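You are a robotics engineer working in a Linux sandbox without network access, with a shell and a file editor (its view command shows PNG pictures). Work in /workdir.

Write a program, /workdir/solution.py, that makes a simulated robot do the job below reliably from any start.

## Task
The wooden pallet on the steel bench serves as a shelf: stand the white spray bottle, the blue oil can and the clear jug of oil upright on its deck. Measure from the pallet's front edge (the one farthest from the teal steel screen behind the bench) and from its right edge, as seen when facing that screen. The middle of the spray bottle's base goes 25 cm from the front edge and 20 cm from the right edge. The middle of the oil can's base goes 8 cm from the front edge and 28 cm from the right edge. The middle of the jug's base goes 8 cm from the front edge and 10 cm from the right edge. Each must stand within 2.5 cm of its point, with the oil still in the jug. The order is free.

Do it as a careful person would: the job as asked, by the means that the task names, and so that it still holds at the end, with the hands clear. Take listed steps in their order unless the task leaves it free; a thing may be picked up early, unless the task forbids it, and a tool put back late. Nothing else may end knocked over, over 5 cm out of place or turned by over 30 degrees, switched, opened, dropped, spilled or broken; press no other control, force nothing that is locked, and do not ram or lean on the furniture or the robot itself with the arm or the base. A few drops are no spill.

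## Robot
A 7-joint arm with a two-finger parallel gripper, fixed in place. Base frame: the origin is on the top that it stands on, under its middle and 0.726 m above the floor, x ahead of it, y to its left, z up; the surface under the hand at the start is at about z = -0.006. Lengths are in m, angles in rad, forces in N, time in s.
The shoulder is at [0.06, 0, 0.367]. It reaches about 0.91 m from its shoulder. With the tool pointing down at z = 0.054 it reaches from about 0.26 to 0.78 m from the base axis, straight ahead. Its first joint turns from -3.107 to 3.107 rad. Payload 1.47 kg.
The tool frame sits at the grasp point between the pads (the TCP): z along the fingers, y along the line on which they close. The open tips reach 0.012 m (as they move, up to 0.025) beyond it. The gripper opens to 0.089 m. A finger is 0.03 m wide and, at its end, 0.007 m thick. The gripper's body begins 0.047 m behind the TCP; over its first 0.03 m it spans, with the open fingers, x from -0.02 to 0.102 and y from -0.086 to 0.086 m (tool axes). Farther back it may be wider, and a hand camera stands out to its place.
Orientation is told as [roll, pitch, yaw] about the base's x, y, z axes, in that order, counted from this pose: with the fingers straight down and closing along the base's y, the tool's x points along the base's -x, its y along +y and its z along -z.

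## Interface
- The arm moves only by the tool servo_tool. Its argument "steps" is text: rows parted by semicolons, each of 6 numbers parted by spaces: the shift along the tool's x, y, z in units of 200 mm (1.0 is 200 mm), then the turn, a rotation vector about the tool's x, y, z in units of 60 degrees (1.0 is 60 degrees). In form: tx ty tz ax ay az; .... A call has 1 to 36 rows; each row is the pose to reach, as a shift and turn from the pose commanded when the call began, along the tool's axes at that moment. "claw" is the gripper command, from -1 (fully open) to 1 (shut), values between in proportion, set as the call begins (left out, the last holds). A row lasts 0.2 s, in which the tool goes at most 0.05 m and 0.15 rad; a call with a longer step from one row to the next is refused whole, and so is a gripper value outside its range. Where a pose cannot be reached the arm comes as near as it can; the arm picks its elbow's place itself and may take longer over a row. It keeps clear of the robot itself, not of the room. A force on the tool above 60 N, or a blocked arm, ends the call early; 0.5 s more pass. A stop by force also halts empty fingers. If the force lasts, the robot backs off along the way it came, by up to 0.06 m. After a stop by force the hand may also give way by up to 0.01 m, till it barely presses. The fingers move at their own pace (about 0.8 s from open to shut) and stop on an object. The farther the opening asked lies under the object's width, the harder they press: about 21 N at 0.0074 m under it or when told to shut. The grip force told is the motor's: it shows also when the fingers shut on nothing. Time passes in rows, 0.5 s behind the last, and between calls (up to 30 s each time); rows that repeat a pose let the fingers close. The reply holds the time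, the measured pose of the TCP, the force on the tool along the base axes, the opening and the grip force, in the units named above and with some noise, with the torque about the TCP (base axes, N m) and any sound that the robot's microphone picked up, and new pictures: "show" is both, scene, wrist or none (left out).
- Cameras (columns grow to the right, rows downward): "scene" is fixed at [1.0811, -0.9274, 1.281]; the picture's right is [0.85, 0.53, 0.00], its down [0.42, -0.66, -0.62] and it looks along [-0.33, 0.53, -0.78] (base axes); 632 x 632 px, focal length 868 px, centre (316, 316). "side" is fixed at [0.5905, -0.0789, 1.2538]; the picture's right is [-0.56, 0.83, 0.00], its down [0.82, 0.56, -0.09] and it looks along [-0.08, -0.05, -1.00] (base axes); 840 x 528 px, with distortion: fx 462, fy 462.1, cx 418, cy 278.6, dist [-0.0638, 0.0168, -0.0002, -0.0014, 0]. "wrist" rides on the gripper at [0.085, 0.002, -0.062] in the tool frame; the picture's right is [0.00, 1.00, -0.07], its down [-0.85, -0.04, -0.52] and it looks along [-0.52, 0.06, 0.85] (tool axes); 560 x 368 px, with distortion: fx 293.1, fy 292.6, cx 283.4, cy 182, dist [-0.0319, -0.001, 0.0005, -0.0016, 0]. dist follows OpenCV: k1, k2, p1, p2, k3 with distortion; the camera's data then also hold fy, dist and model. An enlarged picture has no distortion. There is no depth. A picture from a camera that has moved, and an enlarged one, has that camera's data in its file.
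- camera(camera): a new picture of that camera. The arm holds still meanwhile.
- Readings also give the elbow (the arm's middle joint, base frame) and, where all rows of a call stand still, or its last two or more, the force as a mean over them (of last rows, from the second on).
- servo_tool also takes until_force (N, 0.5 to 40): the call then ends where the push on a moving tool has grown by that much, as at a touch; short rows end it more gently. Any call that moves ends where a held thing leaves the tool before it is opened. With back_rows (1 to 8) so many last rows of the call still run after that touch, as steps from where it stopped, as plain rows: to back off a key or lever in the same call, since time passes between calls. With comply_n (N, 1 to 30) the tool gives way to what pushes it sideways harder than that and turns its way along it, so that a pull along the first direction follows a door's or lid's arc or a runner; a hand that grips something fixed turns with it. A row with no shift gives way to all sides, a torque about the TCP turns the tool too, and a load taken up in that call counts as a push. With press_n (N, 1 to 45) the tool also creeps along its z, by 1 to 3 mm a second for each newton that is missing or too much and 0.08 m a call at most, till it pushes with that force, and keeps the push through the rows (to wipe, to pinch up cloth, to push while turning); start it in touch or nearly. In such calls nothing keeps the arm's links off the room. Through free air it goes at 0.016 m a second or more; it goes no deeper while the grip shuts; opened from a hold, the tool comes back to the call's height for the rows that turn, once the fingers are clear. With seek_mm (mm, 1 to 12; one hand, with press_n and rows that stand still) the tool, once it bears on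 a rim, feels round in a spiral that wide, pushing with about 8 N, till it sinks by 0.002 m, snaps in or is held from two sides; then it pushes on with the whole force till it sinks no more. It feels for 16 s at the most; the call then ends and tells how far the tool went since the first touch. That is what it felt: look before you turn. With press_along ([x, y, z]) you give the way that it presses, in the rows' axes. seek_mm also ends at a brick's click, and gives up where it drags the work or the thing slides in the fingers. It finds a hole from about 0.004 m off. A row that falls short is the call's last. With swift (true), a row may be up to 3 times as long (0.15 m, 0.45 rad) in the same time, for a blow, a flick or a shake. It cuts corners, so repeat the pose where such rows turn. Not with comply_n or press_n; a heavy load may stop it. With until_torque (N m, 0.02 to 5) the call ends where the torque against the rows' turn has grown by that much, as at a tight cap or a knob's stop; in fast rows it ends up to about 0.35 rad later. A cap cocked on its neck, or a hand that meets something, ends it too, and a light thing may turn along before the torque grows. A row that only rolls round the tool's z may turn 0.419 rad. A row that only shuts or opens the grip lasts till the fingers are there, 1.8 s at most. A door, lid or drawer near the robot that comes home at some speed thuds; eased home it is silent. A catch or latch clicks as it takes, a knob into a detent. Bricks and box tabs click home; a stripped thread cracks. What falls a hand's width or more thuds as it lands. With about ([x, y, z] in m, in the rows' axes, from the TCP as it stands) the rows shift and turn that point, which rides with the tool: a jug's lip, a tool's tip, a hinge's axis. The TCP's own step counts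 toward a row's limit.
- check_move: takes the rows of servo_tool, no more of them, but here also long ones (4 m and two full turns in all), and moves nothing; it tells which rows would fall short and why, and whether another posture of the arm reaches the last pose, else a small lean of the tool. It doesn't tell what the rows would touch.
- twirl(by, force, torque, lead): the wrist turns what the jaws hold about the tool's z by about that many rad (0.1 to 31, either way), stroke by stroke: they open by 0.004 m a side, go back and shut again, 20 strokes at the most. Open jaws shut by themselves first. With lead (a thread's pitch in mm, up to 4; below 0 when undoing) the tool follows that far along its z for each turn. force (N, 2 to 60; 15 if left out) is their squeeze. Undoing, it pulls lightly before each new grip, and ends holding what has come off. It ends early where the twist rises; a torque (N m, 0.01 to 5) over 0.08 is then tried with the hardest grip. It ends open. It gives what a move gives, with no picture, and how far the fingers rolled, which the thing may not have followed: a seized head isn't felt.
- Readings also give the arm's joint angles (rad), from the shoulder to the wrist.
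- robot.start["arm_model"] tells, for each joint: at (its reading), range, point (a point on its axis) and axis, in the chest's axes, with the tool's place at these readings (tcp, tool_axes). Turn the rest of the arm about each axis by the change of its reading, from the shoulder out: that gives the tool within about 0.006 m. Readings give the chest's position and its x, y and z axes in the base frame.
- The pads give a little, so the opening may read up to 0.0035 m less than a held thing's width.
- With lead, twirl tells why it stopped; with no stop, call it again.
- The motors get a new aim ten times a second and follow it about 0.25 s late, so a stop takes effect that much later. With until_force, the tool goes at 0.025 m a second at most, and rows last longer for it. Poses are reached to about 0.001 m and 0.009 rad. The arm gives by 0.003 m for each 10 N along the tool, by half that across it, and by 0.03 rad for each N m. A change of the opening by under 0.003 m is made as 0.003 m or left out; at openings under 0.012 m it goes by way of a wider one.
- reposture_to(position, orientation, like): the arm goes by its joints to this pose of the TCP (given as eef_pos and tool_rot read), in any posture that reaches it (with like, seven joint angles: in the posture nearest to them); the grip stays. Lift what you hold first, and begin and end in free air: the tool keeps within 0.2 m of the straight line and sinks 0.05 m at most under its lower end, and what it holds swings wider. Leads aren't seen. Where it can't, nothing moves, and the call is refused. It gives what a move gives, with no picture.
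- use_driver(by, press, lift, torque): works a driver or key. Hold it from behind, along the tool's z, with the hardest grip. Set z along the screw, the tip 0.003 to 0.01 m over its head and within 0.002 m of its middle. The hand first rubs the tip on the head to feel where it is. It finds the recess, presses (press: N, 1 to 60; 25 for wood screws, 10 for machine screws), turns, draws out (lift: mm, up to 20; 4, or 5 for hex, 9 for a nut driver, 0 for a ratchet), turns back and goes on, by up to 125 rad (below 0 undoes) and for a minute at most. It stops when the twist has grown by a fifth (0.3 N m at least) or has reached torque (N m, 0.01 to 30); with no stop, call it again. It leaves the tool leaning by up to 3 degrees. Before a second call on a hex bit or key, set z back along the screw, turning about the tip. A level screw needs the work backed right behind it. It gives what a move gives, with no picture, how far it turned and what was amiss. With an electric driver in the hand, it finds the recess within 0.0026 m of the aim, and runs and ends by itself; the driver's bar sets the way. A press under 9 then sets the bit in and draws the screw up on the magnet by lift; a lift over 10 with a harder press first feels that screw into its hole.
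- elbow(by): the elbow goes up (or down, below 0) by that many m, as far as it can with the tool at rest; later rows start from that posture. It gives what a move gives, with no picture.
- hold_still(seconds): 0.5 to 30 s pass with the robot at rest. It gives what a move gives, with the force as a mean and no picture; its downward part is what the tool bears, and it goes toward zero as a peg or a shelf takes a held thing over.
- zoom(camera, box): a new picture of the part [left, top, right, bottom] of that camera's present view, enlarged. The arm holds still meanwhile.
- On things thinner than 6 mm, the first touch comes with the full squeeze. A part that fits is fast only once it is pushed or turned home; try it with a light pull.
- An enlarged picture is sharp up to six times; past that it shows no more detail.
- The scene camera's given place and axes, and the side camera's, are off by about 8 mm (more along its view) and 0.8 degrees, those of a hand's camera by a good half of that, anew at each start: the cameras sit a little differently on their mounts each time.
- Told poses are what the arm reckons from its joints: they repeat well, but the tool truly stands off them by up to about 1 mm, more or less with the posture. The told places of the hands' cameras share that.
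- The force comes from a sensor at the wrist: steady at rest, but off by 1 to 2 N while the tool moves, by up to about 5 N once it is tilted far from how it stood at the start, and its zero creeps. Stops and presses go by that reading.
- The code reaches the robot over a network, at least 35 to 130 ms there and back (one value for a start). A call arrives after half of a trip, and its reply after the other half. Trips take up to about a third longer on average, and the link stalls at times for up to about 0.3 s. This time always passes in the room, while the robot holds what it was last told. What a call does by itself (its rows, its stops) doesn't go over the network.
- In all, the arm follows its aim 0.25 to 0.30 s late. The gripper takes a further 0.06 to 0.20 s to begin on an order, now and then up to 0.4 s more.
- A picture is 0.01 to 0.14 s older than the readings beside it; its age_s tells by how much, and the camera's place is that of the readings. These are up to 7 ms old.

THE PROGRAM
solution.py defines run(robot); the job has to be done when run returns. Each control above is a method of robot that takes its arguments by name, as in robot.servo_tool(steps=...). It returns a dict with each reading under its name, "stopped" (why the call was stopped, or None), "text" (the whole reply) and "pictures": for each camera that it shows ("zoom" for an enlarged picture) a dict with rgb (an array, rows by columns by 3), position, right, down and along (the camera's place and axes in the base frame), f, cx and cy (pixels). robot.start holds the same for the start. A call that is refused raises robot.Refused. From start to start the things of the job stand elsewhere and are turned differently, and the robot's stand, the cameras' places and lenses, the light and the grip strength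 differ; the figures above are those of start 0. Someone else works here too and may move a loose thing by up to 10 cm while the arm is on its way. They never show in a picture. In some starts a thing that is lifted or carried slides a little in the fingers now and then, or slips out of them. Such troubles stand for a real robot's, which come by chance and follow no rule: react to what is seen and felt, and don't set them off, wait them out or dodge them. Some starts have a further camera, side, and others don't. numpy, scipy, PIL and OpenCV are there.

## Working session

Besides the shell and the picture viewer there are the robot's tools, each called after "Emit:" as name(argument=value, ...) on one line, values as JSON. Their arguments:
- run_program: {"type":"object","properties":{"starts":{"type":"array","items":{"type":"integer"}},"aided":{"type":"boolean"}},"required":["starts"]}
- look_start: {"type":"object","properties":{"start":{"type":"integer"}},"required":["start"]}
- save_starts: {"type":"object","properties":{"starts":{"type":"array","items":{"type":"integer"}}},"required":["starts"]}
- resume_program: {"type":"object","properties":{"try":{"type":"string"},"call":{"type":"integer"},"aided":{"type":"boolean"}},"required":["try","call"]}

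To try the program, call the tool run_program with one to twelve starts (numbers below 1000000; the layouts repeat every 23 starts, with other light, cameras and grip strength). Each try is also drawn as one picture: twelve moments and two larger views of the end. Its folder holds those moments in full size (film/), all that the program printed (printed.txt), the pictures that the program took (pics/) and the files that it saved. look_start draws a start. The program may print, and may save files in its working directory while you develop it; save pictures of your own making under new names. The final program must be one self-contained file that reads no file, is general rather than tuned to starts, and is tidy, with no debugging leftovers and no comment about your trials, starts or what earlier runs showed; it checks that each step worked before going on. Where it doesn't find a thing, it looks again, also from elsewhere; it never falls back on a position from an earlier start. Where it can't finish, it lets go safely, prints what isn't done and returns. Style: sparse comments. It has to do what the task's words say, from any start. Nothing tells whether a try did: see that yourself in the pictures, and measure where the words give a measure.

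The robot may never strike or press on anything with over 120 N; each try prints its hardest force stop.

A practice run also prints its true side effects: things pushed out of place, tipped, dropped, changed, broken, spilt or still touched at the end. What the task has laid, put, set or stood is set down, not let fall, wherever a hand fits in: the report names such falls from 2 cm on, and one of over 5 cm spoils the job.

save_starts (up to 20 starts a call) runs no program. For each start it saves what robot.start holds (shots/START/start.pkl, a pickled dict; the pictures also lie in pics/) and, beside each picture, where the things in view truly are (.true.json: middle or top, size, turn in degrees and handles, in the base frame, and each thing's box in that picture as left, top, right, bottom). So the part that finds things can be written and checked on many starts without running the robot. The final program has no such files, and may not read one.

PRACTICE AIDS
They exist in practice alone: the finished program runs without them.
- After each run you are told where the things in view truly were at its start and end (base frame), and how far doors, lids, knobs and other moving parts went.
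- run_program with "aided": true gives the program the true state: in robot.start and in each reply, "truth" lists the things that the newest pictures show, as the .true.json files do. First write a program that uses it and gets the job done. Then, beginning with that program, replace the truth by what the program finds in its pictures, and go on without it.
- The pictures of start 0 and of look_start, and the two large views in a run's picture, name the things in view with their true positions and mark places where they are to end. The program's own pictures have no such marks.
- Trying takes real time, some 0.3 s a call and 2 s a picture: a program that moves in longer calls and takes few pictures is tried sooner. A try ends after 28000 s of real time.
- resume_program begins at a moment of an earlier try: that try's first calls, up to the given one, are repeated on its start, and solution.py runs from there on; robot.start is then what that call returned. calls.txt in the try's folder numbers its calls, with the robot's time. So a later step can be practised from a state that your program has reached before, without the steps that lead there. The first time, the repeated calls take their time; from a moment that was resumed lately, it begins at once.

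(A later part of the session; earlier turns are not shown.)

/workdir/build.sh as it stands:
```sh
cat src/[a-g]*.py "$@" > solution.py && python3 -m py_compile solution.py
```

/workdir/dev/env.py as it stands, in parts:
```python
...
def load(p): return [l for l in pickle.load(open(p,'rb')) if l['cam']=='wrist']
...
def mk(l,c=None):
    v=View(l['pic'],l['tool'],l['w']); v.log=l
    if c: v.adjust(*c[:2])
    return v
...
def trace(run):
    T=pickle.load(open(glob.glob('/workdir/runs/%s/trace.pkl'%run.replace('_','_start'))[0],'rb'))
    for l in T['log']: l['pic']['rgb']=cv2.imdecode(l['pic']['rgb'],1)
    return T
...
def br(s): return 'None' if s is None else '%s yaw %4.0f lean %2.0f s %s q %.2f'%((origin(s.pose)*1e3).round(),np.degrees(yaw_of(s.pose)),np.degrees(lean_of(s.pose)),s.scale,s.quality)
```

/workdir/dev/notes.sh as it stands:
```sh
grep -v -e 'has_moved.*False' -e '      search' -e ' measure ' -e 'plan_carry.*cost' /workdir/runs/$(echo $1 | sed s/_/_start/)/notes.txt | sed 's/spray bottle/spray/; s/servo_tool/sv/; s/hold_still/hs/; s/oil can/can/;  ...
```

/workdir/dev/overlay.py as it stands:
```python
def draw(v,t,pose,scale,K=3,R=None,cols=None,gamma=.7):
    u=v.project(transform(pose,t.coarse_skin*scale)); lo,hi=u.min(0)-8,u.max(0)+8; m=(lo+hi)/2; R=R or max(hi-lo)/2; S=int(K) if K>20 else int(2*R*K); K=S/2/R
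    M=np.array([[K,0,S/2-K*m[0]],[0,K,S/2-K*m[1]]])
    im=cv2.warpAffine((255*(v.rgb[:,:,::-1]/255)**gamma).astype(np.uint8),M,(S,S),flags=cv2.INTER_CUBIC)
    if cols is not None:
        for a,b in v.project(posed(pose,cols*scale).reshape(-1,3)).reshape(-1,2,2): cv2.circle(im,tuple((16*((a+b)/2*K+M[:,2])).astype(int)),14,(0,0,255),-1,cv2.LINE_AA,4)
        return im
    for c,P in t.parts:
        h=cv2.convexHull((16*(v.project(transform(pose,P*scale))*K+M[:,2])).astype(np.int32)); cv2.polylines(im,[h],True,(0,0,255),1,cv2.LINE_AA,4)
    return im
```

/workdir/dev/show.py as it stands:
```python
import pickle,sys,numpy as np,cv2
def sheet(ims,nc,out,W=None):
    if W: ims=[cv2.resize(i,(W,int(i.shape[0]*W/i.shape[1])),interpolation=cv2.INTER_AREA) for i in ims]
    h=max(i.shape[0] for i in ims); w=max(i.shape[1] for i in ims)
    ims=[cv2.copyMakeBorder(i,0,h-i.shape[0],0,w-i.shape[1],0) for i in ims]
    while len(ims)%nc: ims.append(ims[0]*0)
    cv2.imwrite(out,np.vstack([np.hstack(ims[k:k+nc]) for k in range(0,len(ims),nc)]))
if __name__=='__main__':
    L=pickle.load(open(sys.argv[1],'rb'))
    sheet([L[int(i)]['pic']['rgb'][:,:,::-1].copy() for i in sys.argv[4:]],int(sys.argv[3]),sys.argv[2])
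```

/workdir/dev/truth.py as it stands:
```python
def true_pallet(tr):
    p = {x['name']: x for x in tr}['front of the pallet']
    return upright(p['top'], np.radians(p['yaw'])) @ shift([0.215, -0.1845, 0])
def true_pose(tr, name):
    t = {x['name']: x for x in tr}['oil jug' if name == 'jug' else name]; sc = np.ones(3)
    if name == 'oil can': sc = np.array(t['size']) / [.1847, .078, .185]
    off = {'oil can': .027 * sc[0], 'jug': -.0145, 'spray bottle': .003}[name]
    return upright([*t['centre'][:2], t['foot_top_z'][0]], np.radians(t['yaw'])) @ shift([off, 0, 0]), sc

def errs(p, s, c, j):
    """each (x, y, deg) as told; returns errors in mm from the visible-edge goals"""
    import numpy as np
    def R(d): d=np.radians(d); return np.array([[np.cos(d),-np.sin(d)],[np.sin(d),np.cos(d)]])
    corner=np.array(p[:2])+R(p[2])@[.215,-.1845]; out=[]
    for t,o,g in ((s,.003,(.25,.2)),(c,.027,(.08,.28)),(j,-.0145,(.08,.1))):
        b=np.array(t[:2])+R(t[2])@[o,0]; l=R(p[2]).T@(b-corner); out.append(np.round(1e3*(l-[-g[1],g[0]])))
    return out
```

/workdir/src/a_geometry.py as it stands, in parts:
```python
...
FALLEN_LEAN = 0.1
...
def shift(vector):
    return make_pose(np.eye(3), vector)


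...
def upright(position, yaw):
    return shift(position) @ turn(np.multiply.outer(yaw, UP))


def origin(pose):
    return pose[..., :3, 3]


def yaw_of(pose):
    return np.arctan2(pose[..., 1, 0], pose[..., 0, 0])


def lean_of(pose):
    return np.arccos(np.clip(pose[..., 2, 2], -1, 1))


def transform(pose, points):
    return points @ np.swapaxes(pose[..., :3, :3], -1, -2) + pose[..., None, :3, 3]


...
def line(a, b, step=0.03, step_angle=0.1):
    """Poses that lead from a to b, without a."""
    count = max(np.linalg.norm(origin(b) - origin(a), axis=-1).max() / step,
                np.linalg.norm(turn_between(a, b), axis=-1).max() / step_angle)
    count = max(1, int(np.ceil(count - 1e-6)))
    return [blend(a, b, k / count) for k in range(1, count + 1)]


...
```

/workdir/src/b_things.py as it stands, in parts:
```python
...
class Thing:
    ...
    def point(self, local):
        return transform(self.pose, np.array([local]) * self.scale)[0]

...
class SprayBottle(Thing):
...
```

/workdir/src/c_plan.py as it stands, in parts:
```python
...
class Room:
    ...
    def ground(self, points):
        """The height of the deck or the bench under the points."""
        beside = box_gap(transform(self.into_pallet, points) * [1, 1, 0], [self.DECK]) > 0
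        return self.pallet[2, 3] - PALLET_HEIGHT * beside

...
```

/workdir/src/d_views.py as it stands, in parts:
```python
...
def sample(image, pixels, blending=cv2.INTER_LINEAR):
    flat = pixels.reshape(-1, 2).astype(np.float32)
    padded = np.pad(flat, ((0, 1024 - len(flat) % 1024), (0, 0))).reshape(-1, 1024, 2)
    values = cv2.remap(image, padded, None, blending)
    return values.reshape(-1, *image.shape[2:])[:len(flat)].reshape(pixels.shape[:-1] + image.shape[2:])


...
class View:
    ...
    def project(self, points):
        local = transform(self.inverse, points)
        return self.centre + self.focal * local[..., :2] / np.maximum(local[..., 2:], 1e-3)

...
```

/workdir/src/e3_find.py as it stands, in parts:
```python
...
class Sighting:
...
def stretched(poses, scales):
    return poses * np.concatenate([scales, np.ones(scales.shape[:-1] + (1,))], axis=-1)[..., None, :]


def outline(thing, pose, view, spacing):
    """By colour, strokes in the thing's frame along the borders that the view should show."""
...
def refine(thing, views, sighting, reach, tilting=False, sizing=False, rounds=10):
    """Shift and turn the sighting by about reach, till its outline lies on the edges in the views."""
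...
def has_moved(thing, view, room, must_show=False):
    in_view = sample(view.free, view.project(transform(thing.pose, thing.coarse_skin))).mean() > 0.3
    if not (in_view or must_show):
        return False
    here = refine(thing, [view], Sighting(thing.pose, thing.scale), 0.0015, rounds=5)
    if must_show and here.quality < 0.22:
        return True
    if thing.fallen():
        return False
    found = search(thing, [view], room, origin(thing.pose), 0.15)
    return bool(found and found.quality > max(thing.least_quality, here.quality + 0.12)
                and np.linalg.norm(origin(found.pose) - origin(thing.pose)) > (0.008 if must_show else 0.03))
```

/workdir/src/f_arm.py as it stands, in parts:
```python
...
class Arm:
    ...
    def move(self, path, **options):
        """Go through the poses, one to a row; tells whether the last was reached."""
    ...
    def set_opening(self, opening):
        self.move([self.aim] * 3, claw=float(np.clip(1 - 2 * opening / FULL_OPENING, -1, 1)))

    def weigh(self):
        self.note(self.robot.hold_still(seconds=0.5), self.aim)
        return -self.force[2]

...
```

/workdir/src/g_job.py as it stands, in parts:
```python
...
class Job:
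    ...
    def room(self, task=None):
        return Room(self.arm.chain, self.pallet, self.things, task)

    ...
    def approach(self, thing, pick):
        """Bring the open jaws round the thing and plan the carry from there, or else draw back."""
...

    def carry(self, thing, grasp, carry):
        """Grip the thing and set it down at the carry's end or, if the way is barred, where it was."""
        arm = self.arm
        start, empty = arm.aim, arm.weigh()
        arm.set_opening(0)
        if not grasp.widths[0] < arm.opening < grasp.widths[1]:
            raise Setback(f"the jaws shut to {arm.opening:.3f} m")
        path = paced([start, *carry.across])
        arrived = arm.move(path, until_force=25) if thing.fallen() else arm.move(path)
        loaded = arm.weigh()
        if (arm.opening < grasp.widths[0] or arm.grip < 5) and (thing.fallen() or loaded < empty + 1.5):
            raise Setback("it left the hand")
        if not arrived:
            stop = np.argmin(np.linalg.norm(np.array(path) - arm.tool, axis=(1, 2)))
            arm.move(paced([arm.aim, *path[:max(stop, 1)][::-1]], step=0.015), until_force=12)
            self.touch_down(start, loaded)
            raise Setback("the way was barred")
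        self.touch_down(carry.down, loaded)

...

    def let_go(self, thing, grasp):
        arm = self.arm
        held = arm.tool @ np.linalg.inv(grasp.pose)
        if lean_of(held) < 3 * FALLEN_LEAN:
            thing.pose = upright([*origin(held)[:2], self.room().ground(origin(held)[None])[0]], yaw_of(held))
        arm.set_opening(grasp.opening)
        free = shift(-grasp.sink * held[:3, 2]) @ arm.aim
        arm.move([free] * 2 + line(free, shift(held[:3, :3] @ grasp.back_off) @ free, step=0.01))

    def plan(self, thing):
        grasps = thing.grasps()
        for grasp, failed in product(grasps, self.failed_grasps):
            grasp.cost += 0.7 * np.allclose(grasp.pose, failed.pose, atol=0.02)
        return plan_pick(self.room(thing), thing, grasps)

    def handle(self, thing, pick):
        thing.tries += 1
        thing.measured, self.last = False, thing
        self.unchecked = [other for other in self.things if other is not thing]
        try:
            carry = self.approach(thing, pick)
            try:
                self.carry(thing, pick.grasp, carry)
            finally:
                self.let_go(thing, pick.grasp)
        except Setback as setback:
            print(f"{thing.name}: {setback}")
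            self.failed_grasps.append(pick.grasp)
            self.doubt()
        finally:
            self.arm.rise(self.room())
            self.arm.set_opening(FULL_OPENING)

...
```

View /workdir/v/a.png

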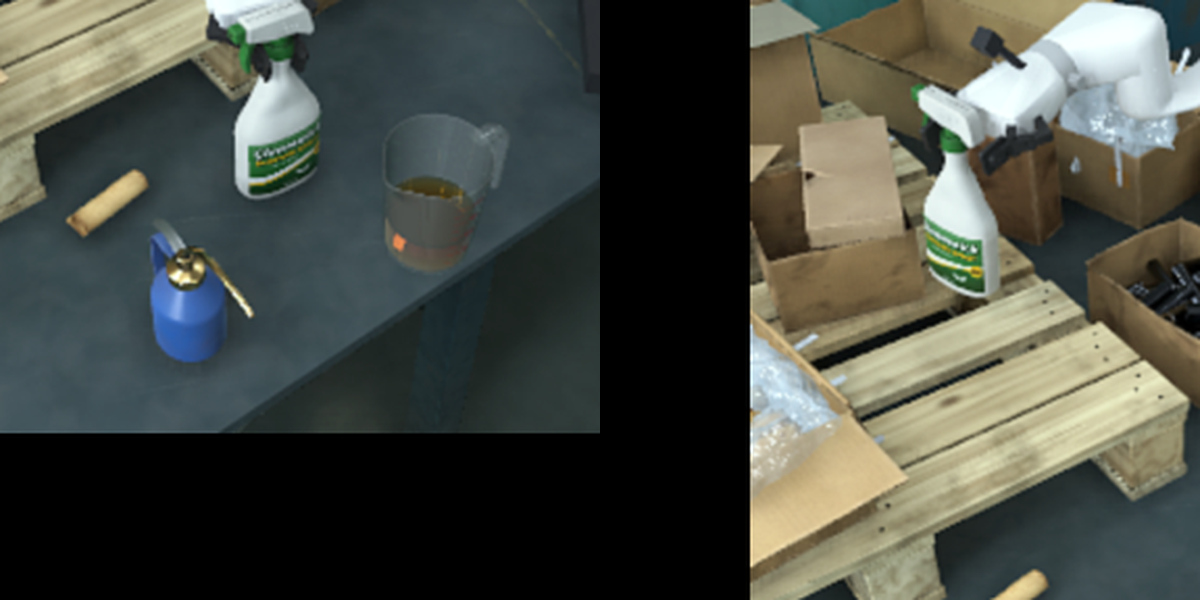

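```bash
cd /workdir && cat > /tmp/t.py <<'E'
exec(open('dev/env.py').read()); exec(open('dev/overlay.py').read())
ims=[]
for run,k in (('015_1001',21),('015_1006',24),('014_6',20)):
    T=trace(run); l=T['log'][k]; v=mk(l,T['cal']); t=SprayBottle(); t.pose,t.scale=l['things'][0]
    here=refine(t,[v],Sighting(t.pose,t.scale),.0015,rounds=5)
    print(run, sample(v.free, v.project(transform(t.pose, t.coarse_skin))).mean(), np.linalg.norm(t.point(t.middle)-origin(v.pose)), br(here))
    im=v.rgb.copy()
    for p in v.project(transform(t.pose,t.coarse_skin)): cv2.circle(im,tuple(int(x) for x in p),1,(255,0,0),-1)
    ims.append(im)
cv2.imwrite('v/a.png',np.hstack(ims)[...,::-1])
E
OMP_NUM_THREADS=1 python3 /tmp/t.py
```

```text
015_1001 0.32958543 0.5998716818974674 [848. 116. 130.] yaw -142 lean  0 s [0.99 1.02 0.99] q 0.40
015_1006 0.4769232 0.6583867866407612 [474. -83. 125.] yaw -157 lean  0 s [1.01 0.98 1.01] q 0.53
014_6 0.6247185 0.5748784349709875 [ 840. -410.  123.] yaw -159 lean  0 s [1.01 0.99 1.01] q 0.67
```

View /workdir/v/a.png

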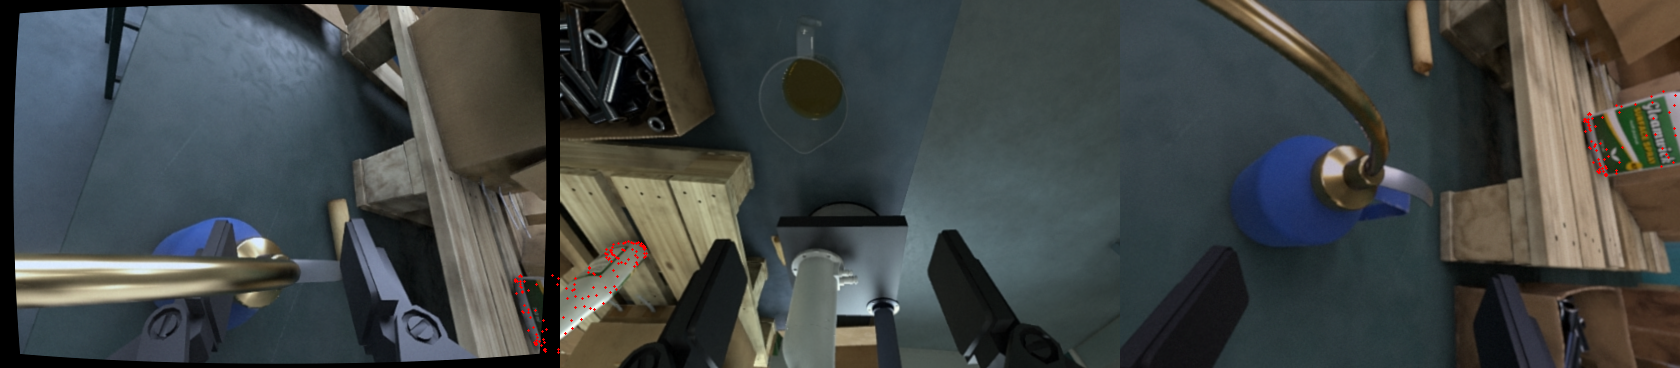

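```bash
cd /workdir && python3 - <<'E'
p='src/e3_find.py'; s=open(p).read()
s=s.replace("thing.coarse_skin))).mean() > 0.3","thing.coarse_skin))).mean() > 0.8")
open(p,'w').write(s)
p='src/g_job.py'; s=open(p).read()
s=s.replace("def carry(self, thing, grasp, carry):","def carry(self, thing, grasp, carry, empty):")
s=s.replace("""        arm = self.arm
        start, empty = arm.aim, arm.weigh()
""","""        arm, start = self.arm, self.arm.aim
""")
a=s.index("    def let_go("); b=s.index("    def plan(")
s=s[:a]+'''    def let_go(self, thing, grasp, empty):
        """Open the jaws and draw them off; from under an overhang, only once nothing rests on them."""
        arm, slid = self.arm, 0.0
        held = arm.tool @ np.linalg.inv(grasp.pose)
        if lean_of(held) < 3 * FALLEN_LEAN:
            thing.pose = upright([*origin(held)[:2], self.room().ground(origin(held)[None])[0]], yaw_of(held))
            slid = np.clip(held[2, 3] - thing.pose[2, 3], 0, 0.025)
        arm.set_opening(grasp.opening)
        for depth in (slid + grasp.sink, grasp.sink, grasp.sink) if grasp.sink else ():
            arm.move(line(arm.aim, shift(-depth * held[:3, 2]) @ arm.aim, step=0.005), until_force=15)
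            if arm.weigh() < empty + 1.5:
                break
        arm.move(line(arm.aim, shift(held[:3, :3] @ grasp.back_off) @ arm.aim, step=0.01))

'''+s[b:]
s=s.replace("""            carry = self.approach(thing, pick)
            try:
                self.carry(thing, pick.grasp, carry)
            finally:
                self.let_go(thing, pick.grasp)
""","""            carry = self.approach(thing, pick)
            empty = self.arm.weigh()
            try:
                self.carry(thing, pick.grasp, carry, empty)
            finally:
                self.let_go(thing, pick.grasp, empty)
""")
open(p,'w').write(s)
E
sh build.sh dev/trace.py; python3 -c "print([ (n, n%23) for n in range(1008,1023)])"
```

```text
[(1008, 19), (1009, 20), (1010, 21), (1011, 22), (1012, 0), (1013, 1), (1014, 2), (1015, 3), (1016, 4), (1017, 5), (1018, 6), (1019, 7), (1020, 8), (1021, 9), (1022, 10)]
```

Emit:
run_program(starts=[1003], aided=true)

```text
start 1003: the program ran to its end; ended at 556 s after 269 calls; force stops 0; side effects: oil can tipped; oil can was dropped, not set down; picture: runs/016_start1003/film.png
truly, at the start (base frame, m): spray bottle middle [0.496, 0.336, 0.126], turned -140.0 degrees; front of the pallet top [0.789, 0.178, 0.121], turned -135.0 degrees; oil can middle [0.536, 0.583, 0.087], turned -49.0 degrees; oil jug middle [0.301, 0.392, 0.063], turned -137.0 degrees; spray bottle trigger middle [0.524, 0.359, 0.216], turned to -0.0 degrees (shut 0.0, open 20.0)
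truly, at the end (base frame, m): spray bottle middle [0.823, 0.118, 0.256], turned 122.0 degrees; front of the pallet top [0.789, 0.178, 0.121], turned -135.0 degrees; oil can middle [0.594, 0.64, 0.022], turned -132.0 degrees; oil jug middle [0.619, 0.173, 0.193], turned 165.0 degrees
truly, parts that move: spray bottle trigger turns from 0 (shut) to 20 (open) degrees: -0 at the start, -0 to -0 on the way, -0 at the end; flapped carton left flap turns from 0 (shut) to 130 (open) degrees: 130 at the start, 130 to 130 on the way, 130 at the end; flapped carton right flap turns from 0 (shut) to 178 (open) degrees: 178 at the start, 178 to 178 on the way, 178 at the end; lined carton right flap turns from 0 (shut) to 256 (open) degrees: 256 at the start, 256 to 256 on the way, 256 at the end; lined carton near flap turns from 0 (shut) to 186 (open) degrees: 186 at the start, 186 to 186 on the way, 186 at the end; small carton near flap turns from 0 (shut) to 172 (open) degrees: 172 at the start, 172 to 172 on the way, 172 at the end; waste carton right flap turns from 0 (shut) to 174 (open) degrees: 174 at the start, 174 to 174 on the way, 174 at the end
spray bottle: there is no clear way to it
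oil can: it left the hand
oil can: it left the hand
The spray bottle stands 1 mm from its point.
Not done: the oil can isn't on its point.
The jug stands 2 mm from its point.
```

```bash
cd /workdir && sh dev/notes.sh 016_1003 | grep -v -e jug -e 'search spray' -e 'approach.*sv' | awk '$1>60' | sed 's/M \[[^]]*\]//' | cut -c1-150
```

```text
 66.3 search can #12 -> at [ 0.556 0.561 -0.011] yaw -48 lean 0 s [1.05 0.98] q 0.81
 66.3 search can #12 -> at [ 0.555 0.562 -0.004] yaw -49 lean 1 s [1. 1.] q 0.73
 77.3 plan spray #14 -> cost 1.55 [0.001 0.003 0.206] [-0.17 -0.963 -0.208]
 109.5 carry spray sv [0.4965, 0.3312, 0.1947] w 0.0318 g 24.4 F [-0.1, -1.7, 0.5]  ([0.496, 0.336, 0.126], -0.009, 0)
 114.0 carry spray sv [0.8218, 0.1174, 0.354] w 0.0325 g 23.9 F [0.1, -0.2, -7.4]  ([0.822, 0.115, 0.274], 0.136, 7)
 115.1 carry spray hs [0.8218, 0.1173, 0.3542] w 0.0325 g 24.1 F [0.2, -0.5, -7.6]  ([0.822, 0.115, 0.274], 0.136, 7)
 117.2 STOPPED stopped in row 7: the force on the tool changed by as much as was asked; the commanded pos
 117.2 touch_down sv [0.8219, 0.1176, 0.3371] w 0.0325 g 24.2 F [0.5, -0.3, -3.5]  ([0.823, 0.115, 0.257], 0.119, 7)
 118.3 touch_down hs [0.8219, 0.1174, 0.3371] w 0.0325 g 24.0 F [0.5, -0.3, -3.8]  ([0.823, 0.115, 0.257], 0.119, 7)
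 120.0 let_go spray sv [0.8219, 0.1175, 0.3353] w 0.0427 g 0.1 F [0.4, -0.6, -6.4]  ([0.823, 0.114, 0.257], 0.119, 7)
 121.4 let_go spray sv [0.8212, 0.1171, 0.3186] w 0.0448 g 0.1 F [-0.2, -0.4, 0.9]  ([0.819, 0.109, 0.257], 0.12, 4)
 122.5 let_go spray hs [0.8211, 0.1172, 0.3183] w 0.0448 g 0.1 F [-0.4, -0.5, 0.8]  ([0.819, 0.109, 0.257], 0.12, 4)
 124.4 let_go spray sv [0.7918, 0.0651, 0.3188] w 0.0448 g 0.0 F [0.2, -0.3, 0.3]  ([0.814, 0.102, 0.256], 0.12, 1)
 141.4 plan spray #20 -> cost 0.64 [0.002 0.002 0.207] [-0.642 -0.766 -0.035]
 166.6 carry spray sv [0.8078, 0.1017, 0.3256] w 0.0325 g 23.4 F [-0.1, -1.3, 0.7]  ([0.813, 0.101, 0.256], 0.121, 0)
 168.9 carry spray sv [0.8199, 0.1172, 0.3557] w 0.0343 g 23.8 F [0.4, -0.4, -7.6]  ([0.807, 0.118, 0.275], 0.131, 11)
 170.0 carry spray hs [0.8201, 0.1171, 0.3556] w 0.0343 g 23.7 F [0.3, -0.3, -7.5]  ([0.807, 0.118, 0.275], 0.131, 11)
 171.8 STOPPED stopped in row 6: the force on the tool changed by as much as was asked; the commanded pos
 171.8 touch_down sv [0.8203, 0.1181, 0.3416] w 0.0343 g 24.0 F [0.7, -0.3, -3.3]  ([0.807, 0.119, 0.261], 0.117, 11)
 172.9 touch_down hs [0.8202, 0.1181, 0.3416] w 0.0343 g 23.6 F [0.3, -0.4, -4.1]  ([0.807, 0.119, 0.261], 0.117, 11)
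 174.6 let_go spray sv [0.8202, 0.1181, 0.3414] w 0.0444 g 0.0 F [-0.1, -0.5, -1.3]  ([0.807, 0.119, 0.261], 0.117, 11)
 176.2 let_go spray sv [0.8205, 0.118, 0.3197] w 0.0448 g 0.0 F [-0.9, -0.4, 0.9]  ([0.809, 0.12, 0.261], 0.117, 12)
 177.4 let_go spray hs [0.8203, 0.118, 0.3197] w 0.0448 g 0.1 F [-0.9, -0.4, 0.7]  ([0.809, 0.12, 0.261], 0.117, 12)
 179.2 let_go spray sv [0.7779, 0.0756, 0.319] w 0.0448 g 0.0 F [-0.7, 0.0, -0.2]  ([0.781, 0.093, 0.258], 0.118, 12)
 200.5 plan spray #27 -> cost 8.25 [0.002 0.011 0.207] [-0.174 -0.984 -0.035]
 220.3 carry spray sv [0.7036, 0.2643, 0.1596] w 0.0325 g 24.0 F [0.0, -0.3, 0.5]  ([0.679, 0.201, 0.148], 0.116, 91)
 233.4 carry spray sv [0.6409, 0.117, 0.3385] w 0.0325 g 24.1 F [0.1, -0.4, -7.4]  ([0.666, 0.126, 0.271], 0.132, 10)
 234.5 carry spray hs [0.6409, 0.1169, 0.3384] w 0.0325 g 23.3 F [0.2, -0.4, -7.4]  ([0.666, 0.126, 0.271], 0.132, 10)
 236.3 STOPPED stopped in row 6: the force on the tool changed by as much as was asked; the commanded pos
 236.3 touch_down sv [0.641, 0.1171, 0.3247] w 0.0325 g 23.9 F [1.1, -0.1, -3.2]  ([0.666, 0.126, 0.258], 0.118, 10)
 237.5 touch_down hs [0.6407, 0.117, 0.3248] w 0.0325 g 24.0 F [1.5, -0.2, -4.0]  ([0.665, 0.126, 0.258], 0.118, 10)
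 239.3 let_go spray sv [0.641, 0.1166, 0.3246] w 0.0451 g 0.0 F [0.0, -0.4, 0.5]  ([0.678, 0.13, 0.257], 0.12, 4)
 240.3 let_go spray sv [0.6412, 0.1164, 0.3188] w 0.0451 g 0.0 F [0.4, -0.6, 0.7]  ([0.68, 0.131, 0.257], 0.12, 3)
 241.5 let_go spray hs [0.6411, 0.1164, 0.3189] w 0.0451 g 0.1 F [0.4, -0.3, 0.9]  ([0.689, 0.136, 0.256], 0.12, 1)
 244.1 let_go spray sv [0.5862, 0.0918, 0.3187] w 0.0451 g 0.1 F [0.0, -0.3, 0.7]  ([0.686, 0.135, 0.256], 0.121, 0)
 256.3 plan spray #32 -> cost 0.24 [0.001 0.003 0.206] [-0.174 -0.984 -0.035]
 256.3 approach spray RAISED Setback('there is no clear way to it')
 282.4 search can #36 -> at [ 0.556 0.561 -0.011] yaw -48 lean 0 s [1.05 0.98] q 0.77
 282.4 search can #36 -> at [ 0.556 0.561 -0.009] yaw -48 lean 0 s [1.05 0.98] q 0.83
 293.6 plan spray #38 -> cost 0.50 [0.001 0.003 0.207] [-0.422 -0.906 -0.035]
 315.8 carry spray sv [0.6825, 0.1372, 0.3257] w 0.0318 g 23.7 F [0.2, -1.6, 1.0]  ([0.686, 0.135, 0.256], 0.121, 0)
 318.0 carry spray sv [0.8198, 0.12, 0.3541] w 0.0318 g 23.8 F [-0.2, 0.1, -7.3]  ([0.823, 0.118, 0.279], 0.144, 0)
 319.1 carry spray hs [0.8199, 0.1199, 0.3542] w 0.0318 g 23.8 F [-0.3, 0.0, -7.1]  ([0.823, 0.118, 0.279], 0.144, 0)
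 321.3 STOPPED stopped in row 8: the force on the tool changed by as much as was asked; the commanded pos
 321.3 touch_down sv [0.8201, 0.1198, 0.3304] w 0.0318 g 24.0 F [0.1, -0.3, -3.0]  ([0.824, 0.118, 0.256], 0.121, 0)
 322.4 touch_down hs [0.8201, 0.1198, 0.3304] w 0.0318 g 24.4 F [0.2, 0.1, -3.7]  ([0.824, 0.118, 0.256], 0.121, 0)
 324.1 let_go spray sv [0.82, 0.12, 0.3308] w 0.0444 g 0.1 F [-0.6, 1.2, 1.1]  ([0.823, 0.116, 0.256], 0.12, 1)
 326.1 let_go spray sv [0.8198, 0.1199, 0.3196] w 0.0448 g 0.0 F [-0.5, 0.4, 0.3]  ([0.823, 0.118, 0.256], 0.121, 0)
 327.3 let_go spray hs [0.8198, 0.1199, 0.3196] w 0.0448 g 0.1 F [-0.5, 0.2, 0.6]  ([0.823, 0.118, 0.256], 0.121, 0)
 329.2 let_go spray sv [0.76, 0.1141, 0.3196] w 0.0448 g 0.1 F [0.1, 0.0, 0.6]  ([0.823, 0.118, 0.256], 0.121, 0)
 343.2 plan can #43 -> cost 2.53 [-0.016 -0.005 0.162] [ 0.413 0.766 -0.492]
 363.3 carry can sv [0.5412, 0.5696, 0.151] w 0.0129 g 24.3 F [-1.4, 0.7, 1.0]  ([0.538, 0.581, 0.087], -0.01, 0)
 367.2 STOPPED stopped in row 15: the held thing left the tool; the commanded pose is now the measured on
 367.2 HEARD thud
 367.2 carry can sv [0.7528, 0.31, 0.3112] w 0.0 g 18.8 F [-0.2, -0.1, 0.2]  ([0.663, 0.497, 0.104], -0.028, 29)
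 368.3 carry can hs [0.7527, 0.3102, 0.3112] w 0.0 g 19.6 F [-0.3, 0.0, 0.4]  ([0.579, 0.616, 0.04], -0.037, 91)
 368.3 carry can RAISED Setback('it left the hand')
 370.2 let_go can sv [0.7527, 0.3102, 0.3111] w 0.05 g 0.1 F [-0.2, 0.2, 0.4]  ([0.579, 0.616, 0.04], -0.037, 91)
 372.0 let_go can sv [0.6953, 0.2936, 0.3113] w 0.05 g 0.0 F [-0.1, -0.2, 0.5]  ([0.579, 0.616, 0.04], -0.037, 91)
 381.9 search can #48 -> at [ 0.638 0.55 -0.011] yaw -146 lean 0 s [0.99 1. ] q 0.21
 381.9 search can #48 -> at [0.66 0.546 0.033] yaw 119 lean 59 s [1.05 0.98] q 1.07
 390.2 search can #50 -> at [ 0.6 0.575 -0.011] yaw -19 lean 0 s [0.99 1. ] q 0.21
 390.2 search can #50 -> at [0.654 0.549 0.025] yaw -117 lean 88 s [1.05 0.98] q 0.70
 400.2 search can #52 -> at [ 0.6 0.576 -0.011] yaw -23 lean 0 s [1.01 1.01] q 0.23
 400.2 search can #52 -> at [0.653 0.549 0.03 ] yaw -116 lean 93 s [1.05 0.98] q 0.70
 424.4 plan can #56 -> cost 6.84 [-0.014 0.006 0.16 ] [ 0.166 -0.966 -0.198]
 445.7 carry can sv [0.5146, 0.631, 0.0351] w 0.0115 g 23.9 F [1.3, 1.8, 2.2]  ([0.576, 0.613, 0.041], -0.039, 91)
 449.2 STOPPED stopped in row 5: the held thing left the tool; the commanded pose is now the measured one
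 449.2 carry can sv [0.5229, 0.6367, 0.0996] w 0.0 g 18.5 F [-0.1, -0.1, 0.6]  ([0.58, 0.625, 0.038], -0.033, 91)
 450.3 carry can hs [0.5229, 0.6368, 0.0994] w 0.0 g 17.8 F [-0.1, -0.2, 0.5]  ([0.584, 0.63, 0.034], -0.026, 91)
 450.3 carry can RAISED Setback('it left the hand')
 452.2 let_go can sv [0.5229, 0.6368, 0.0994] w 0.05 g 0.1 F [0.0, 0.0, 0.5]  ([0.594, 0.64, 0.023], -0.03, 91)
 454.1 let_go can sv [0.5225, 0.6013, 0.1483] w 0.05 g 0.1 F [0.0, 0.1, 0.3]  ([0.594, 0.64, 0.022], -0.03, 91)
 464.6 search can #61 -> at [ 0.606 0.587 -0.011] yaw 143 lean 0 s [1. 0.98] q 0.21
 464.6 search can #61 -> at [0.645 0.554 0.029] yaw -134 lean 92 s [1.05 0.98] q 0.62
 488.8 plan can #65 -> None
 522.1 STOPPED stopped in row 9: the force on the tool changed by as much as was asked; the commanded pos
 522.1 touch_down sv [0.6147, 0.1179, 0.2322] w 0.0056 g 23.2 F [-0.5, -0.3, -1.8]  ([0.619, 0.173, 0.193], 0.121, 0)
 523.3 touch_down hs [0.6147, 0.1178, 0.2322] w 0.0056 g 23.6 F [-0.4, 0.1, -2.3]  ([0.619, 0.173, 0.193], 0.121, 0)
 537.4 plan can #70 -> None
 555.8 search can #74 -> at [ 0.601 0.592 -0.011] yaw -40 lean 0 s [1.01 0.99] q 0.24
 555.8 search can #74 -> at [0.645 0.554 0.03 ] yaw -134 lean 92 s [1.05 0.98] q 0.65
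 555.8 plan can #74 -> None
```

View /workdir/runs/016_start1003/film.png

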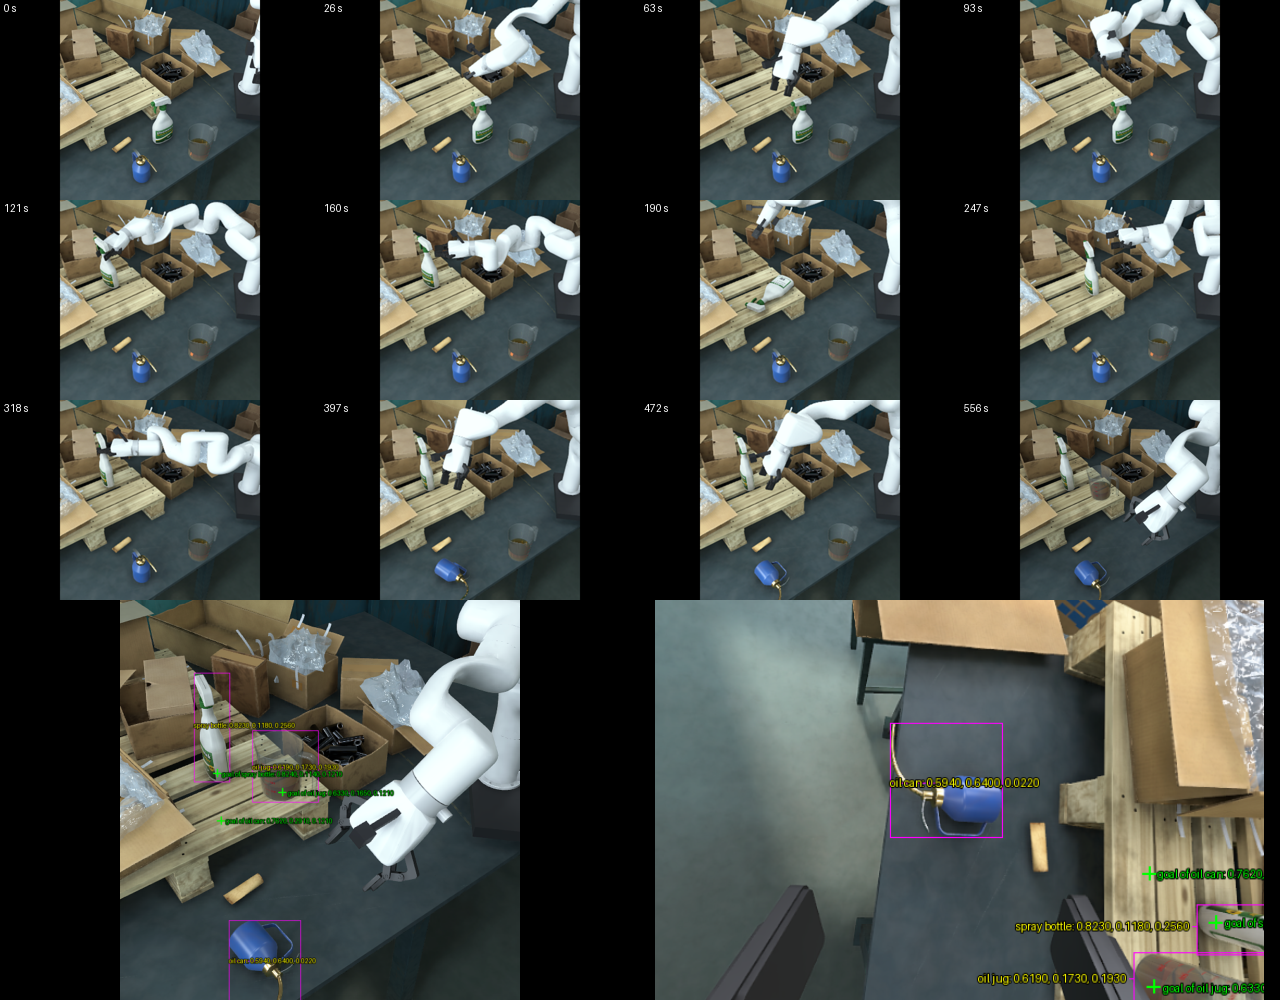

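```bash
cd /workdir && cat > /tmp/t.py <<'E'
import re,glob,numpy as np
np.set_printoptions(precision=1,suppress=True,linewidth=200)
def P(l):
    v=[np.array(eval(x)) for x in re.findall(r'\[[^]]*\]',l)]; return v
for f in sorted(glob.glob('runs/01[456]_*/notes.txt')):
    L=open(f).read().split('\n'); out=[]
    for name in ('spray bottle','oil can','jug'):
      for i,l in enumerate(L):
        if 'carry '+name+' hold_still' in l and float(l.split(' g ')[1].split()[0])>5:
            ap=[P(x) for x in L[:i] if 'approach '+name+' servo' in x][-3:]
            lg=[P(x) for x in L[i:i+14] if 'let_go '+name+' servo' in x]
            td=[P(x) for x in L[i:i+9] if 'touch_down hold' in x]
            if not td: continue
            slide=1e3*(td[-1][0][2]-(P(l)[0][2]-.03))
            if name!='spray bottle': out.append('%s %.0f'%(name[-3:],slide)); continue
            d0=ap[2][0]-ap[1][0]; d1=lg[0][0]-lg[-1][0]; a0,a1=np.arctan2(d0[1],d0[0]),np.arctan2(d1[1],d1[0])
            R=lambda a:np.array([[np.cos(a),np.sin(a),0],[-np.sin(a),np.cos(a),0],[0,0,1]])
            M=R(a1)@(P(l)[2]+P(L[i-1])[2])/2-R(a0)@(ap[0][2]+ap[1][2])/2; W=ap[1][1][2]-P(l)[1][2]
            s='spray %.0f W %.1f com %s'%(slide,W,1e3*np.array([M[1],-M[0]])/W)
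            if len(P(l))>3: s+=' true mid %s %s'%(1e3*(R(a1)@(P(l)[3]-P(l)[0]))[:2],l[-4:])
            out.append(s)
    print(f[5:-10],' | '.join(out))
E
python3 /tmp/t.py; python3 -c "
import pickle; s=pickle.load(open('/workdir/runs/013_start713/trace.pkl','rb'))['start']; print(s.keys())"
```

```text
014_start6 spray 4 W 8.1 com [-0.8  1.6] true mid [3.2 2.3] , 0) | can 2 | jug 0
014_start713 spray -1 W 7.9 com [10.3 -0. ] true mid [3.5 2.8] , 0) | can 7 | jug 2
015_start1000 spray -36 W 11.6 com [-50.5   3.2] | can 0 | jug -0
015_start1001 spray 5 W 8.1 com [-0.1 -0.6] | can 1 | jug 2
015_start1002 spray 1 W 7.7 com [3.9 3.2] | can 2 | can 1 | jug 1
015_start1003 spray 15 W 7.9 com [-6.4 20.7] | can 1 | jug 1
015_start1004 spray 10 W 7.9 com [-2.8  1.2] | can 1 | jug 0
015_start1005 spray -1 W 8.1 com [ 1.8 -8.9] | can 2 | jug 1
015_start1006 spray 1 W 7.7 com [ 7.3 -9.9] | can -170 | jug 3
015_start1007 spray 1 W 8.0 com [3.1 0.4] | can -1 | jug 0
016_start1003 spray 13 W 7.9 com [-1.2  7.8] true mid [-1.9 -1.3] , 7) | spray 16 W 7.9 com [-10.2  19.5] true mid [-8.6  9.9]  11) | spray 16 W 7.8 com [47.1  4.8] true mid [26.6 -2.1]  10) | spray 6 W 7.8 com [ 2.8 -1. ] true mid [ 2.9 -2.2] , 0) | jug -0
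dict_keys(['stopped', 'text', 'time', 'eef_pos', 'tool_rot', 'contact_force', 'mean force', 'moment', 'gripper_width', 'gripper_force', 'joint angles', 'elbow', "joints allow a turn about the tool's z of", 'chest position', 'chest axes', 'truth', 'arm_model'])
```

```bash
cd /workdir && sh dev/notes.sh 015_1000 | grep -A14 -m1 'plan spray' | cut -c1-150; sh dev/notes.sh 015_1006 | grep -A13 -m1 'plan can' | tail -8| cut -c1-150;  sh dev/notes.sh 015_1002 | grep -e 'plan can' -e 'search can' -e 'carry can sv'| tail -14| cut -c1-150
```

```text
 93.9 plan spray #18 -> cost 2.52 [0.001 0.003 0.205] [-0.17 -0.963 -0.208]
 113.4 approach spray sv [0.3513, -0.3065, 0.2003] w 0.0889 g 0.1 F [0.3, 1.2, 1.9] M [-0.35, 0.07, 0.02]
 118.8 approach spray sv [0.3512, -0.3062, 0.2004] w 0.0452 g 0.1 F [0.3, 1.2, 1.9] M [-0.33, 0.07, 0.03]
 121.9 approach spray sv [0.3612, -0.2473, 0.2005] w 0.0447 g 0.1 F [-1.0, 0.5, 1.8] M [-0.33, 0.05, 0.0]
 125.5 carry spray hs [0.3612, -0.2474, 0.2005] w 0.0447 g 0.2 F [-1.1, 0.6, 1.8] M [-0.32, 0.04, 0.0]
 127.1 carry spray sv [0.3617, -0.2474, 0.201] w 0.032 g 27.6 F [1.3, 0.6, 1.8] M [-0.29, 0.1, 0.03]
 132.5 carry spray sv [0.6825, -0.503, 0.3966] w 0.032 g 27.8 F [-1.4, 1.6, -9.7] M [0.0, -0.24, -0.2]
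 133.6 carry spray hs [0.6825, -0.503, 0.3965] w 0.032 g 28.0 F [-1.4, 1.5, -9.7] M [0.0, -0.24, -0.21]
 137.4 STOPPED stopped in row 16: the force on the tool changed by as much as was asked; the commanded po
 137.4 touch_down sv [0.6824, -0.5032, 0.331] w 0.032 g 27.3 F [-1.0, 1.2, -5.0] M [0.01, -0.36, -0.22]
 138.5 touch_down hs [0.6824, -0.5032, 0.331] w 0.032 g 28.2 F [-1.0, 1.5, -5.6] M [0.03, -0.35, -0.24]
 141.1 let_go spray sv [0.6825, -0.5027, 0.33] w 0.0445 g 0.0 F [-1.6, 3.1, -1.3] M [-0.04, -0.28, -0.22]
 143.3 let_go spray sv [0.6232, -0.5088, 0.3236] w 0.0447 g 0.1 F [-1.2, 1.4, -1.8] M [0.0, -0.26, -0.19]
 152.6 search spray #23 -> at [ 0.685 -0.503 0.126] yaw 106 lean 0 s [1. 0.99] q 0.92
 152.6 search spray #23 -> at [ 0.684 -0.503 0.125] yaw 106 lean 0 s [1. 1.] q 0.92
 178.0 carry can sv [0.3216, 0.0144, 0.4745] w 0.0094 g 28.6 F [-0.6, -0.3, -3.2] M [0.05, -0.13, -0.01]
 179.1 carry can hs [0.3213, 0.0146, 0.4745] w 0.0094 g 27.9 F [-0.6, -0.2, -3.0] M [0.04, -0.13, -0.01]
 186.9 touch_down sv [0.3218, 0.0148, 0.2938] w 0.0094 g 27.8 F [-0.4, -0.4, -2.9] M [0.09, -0.11, -0.01]
 188.7 STOPPED stopped in row 7: the force on the tool changed by as much as was asked; the commanded pos
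 188.7 touch_down sv [0.3219, 0.0146, 0.2738] w 0.0094 g 28.0 F [-0.4, -0.4, -3.1] M [0.07, -0.11, -0.01]
 189.8 touch_down hs [0.322, 0.0146, 0.274] w 0.0094 g 27.8 F [-0.5, -0.4, -3.0] M [0.08, -0.11, -0.01]
 190.8 STOPPED stopped in row 3: the force on the tool changed by as much as was asked; the commanded pos
 190.8 touch_down sv [0.3224, 0.0147, 0.2738] w 0.0094 g 27.6 F [-0.8, -0.2, -2.6] M [0.1, -0.13, -0.02]
 74.3 search can #12 -> at [ 0.551 -0.597 -0.012] yaw -141 lean 0 s [0.99 1.07] q 0.89
 74.3 search can #12 -> at [ 0.55 -0.595 -0.011] yaw -141 lean 1 s [1. 1.] q 0.68
 135.0 plan can #19 -> cost 2.88 [-0.015 -0.005 0.152] [ 0.413 0.766 -0.492]
 158.3 carry can sv [0.5598, -0.5835, 0.142] w 0.0108 g 25.6 F [0.6, 0.8, 2.7] M [0.16, -0.25, -0.04]
 163.6 carry can sv [0.2004, -0.6146, 0.3004] w 0.0108 g 26.0 F [0.4, 0.5, -7.4] M [0.03, -0.16, -0.03]
 185.2 search can #24 -> at [ 0.173 -0.62 0.118] yaw 173 lean 0 s [0.99 1.05] q 0.77
 185.2 search can #24 -> at [ 0.172 -0.62 0.12 ] yaw 173 lean 0 s [0.99 1.07] q 0.73
 185.2 plan can #24 -> cost 0.62 [-0.009 0. 0.159] [-0.342 0. -0.94 ]
 212.8 carry can sv [0.1812, -0.6211, 0.2777] w 0.0096 g 26.2 F [0.4, -0.2, 0.6] M [-0.01, 0.06, -0.01]
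 214.8 carry can sv [0.194, -0.618, 0.3069] w 0.0096 g 26.4 F [0.5, 0.2, -7.6] M [0.01, 0.0, 0.01]
 234.6 search can #29 -> at [ 0.186 -0.622 0.118] yaw -156 lean 0 s [0.99 1.06] q 0.75
 234.6 search can #29 -> at [ 0.186 -0.622 0.119] yaw -156 lean 0 s [0.99 1.05] q 0.76
 300.6 search can #38 -> at [ 0.186 -0.622 0.118] yaw -156 lean 0 s [0.99 1.05] q 0.71
 300.6 search can #38 -> at [ 0.186 -0.623 0.12 ] yaw -156 lean 1 s [0.99 1.06] q 0.76
```

```bash
cd /workdir && cat > /tmp/t.py <<'E'
exec(open('dev/env.py').read()); exec(open('dev/overlay.py').read())
ims=[]
for run in ('016_1003','015_1000'):
  T=trace(run)
  for l in T['log']:
    if 'watch spray' in l['tag'] and l['w']<.05:
      v=mk(l,T['cal']); t=SprayBottle(); t.pose,t.scale=l['things'][0]
      im=v.rgb.copy()
      P=stretched(t.pose,t.scale)
      for s in outline(t,P,v,.004).values():
        for p in v.project(transform(P,s[:,0])): cv2.circle(im,tuple(int(x) for x in p),1,(255,0,0),-1)
      ims.append(im)
ims=ims[:2]+ims[3:5]
cv2.imwrite('v/a.png',np.vstack([np.hstack(ims[:2]),np.hstack(ims[2:])])[...,::-1])
E
OMP_NUM_THREADS=1 python3 /tmp/t.py
```

```text
(no output)
```

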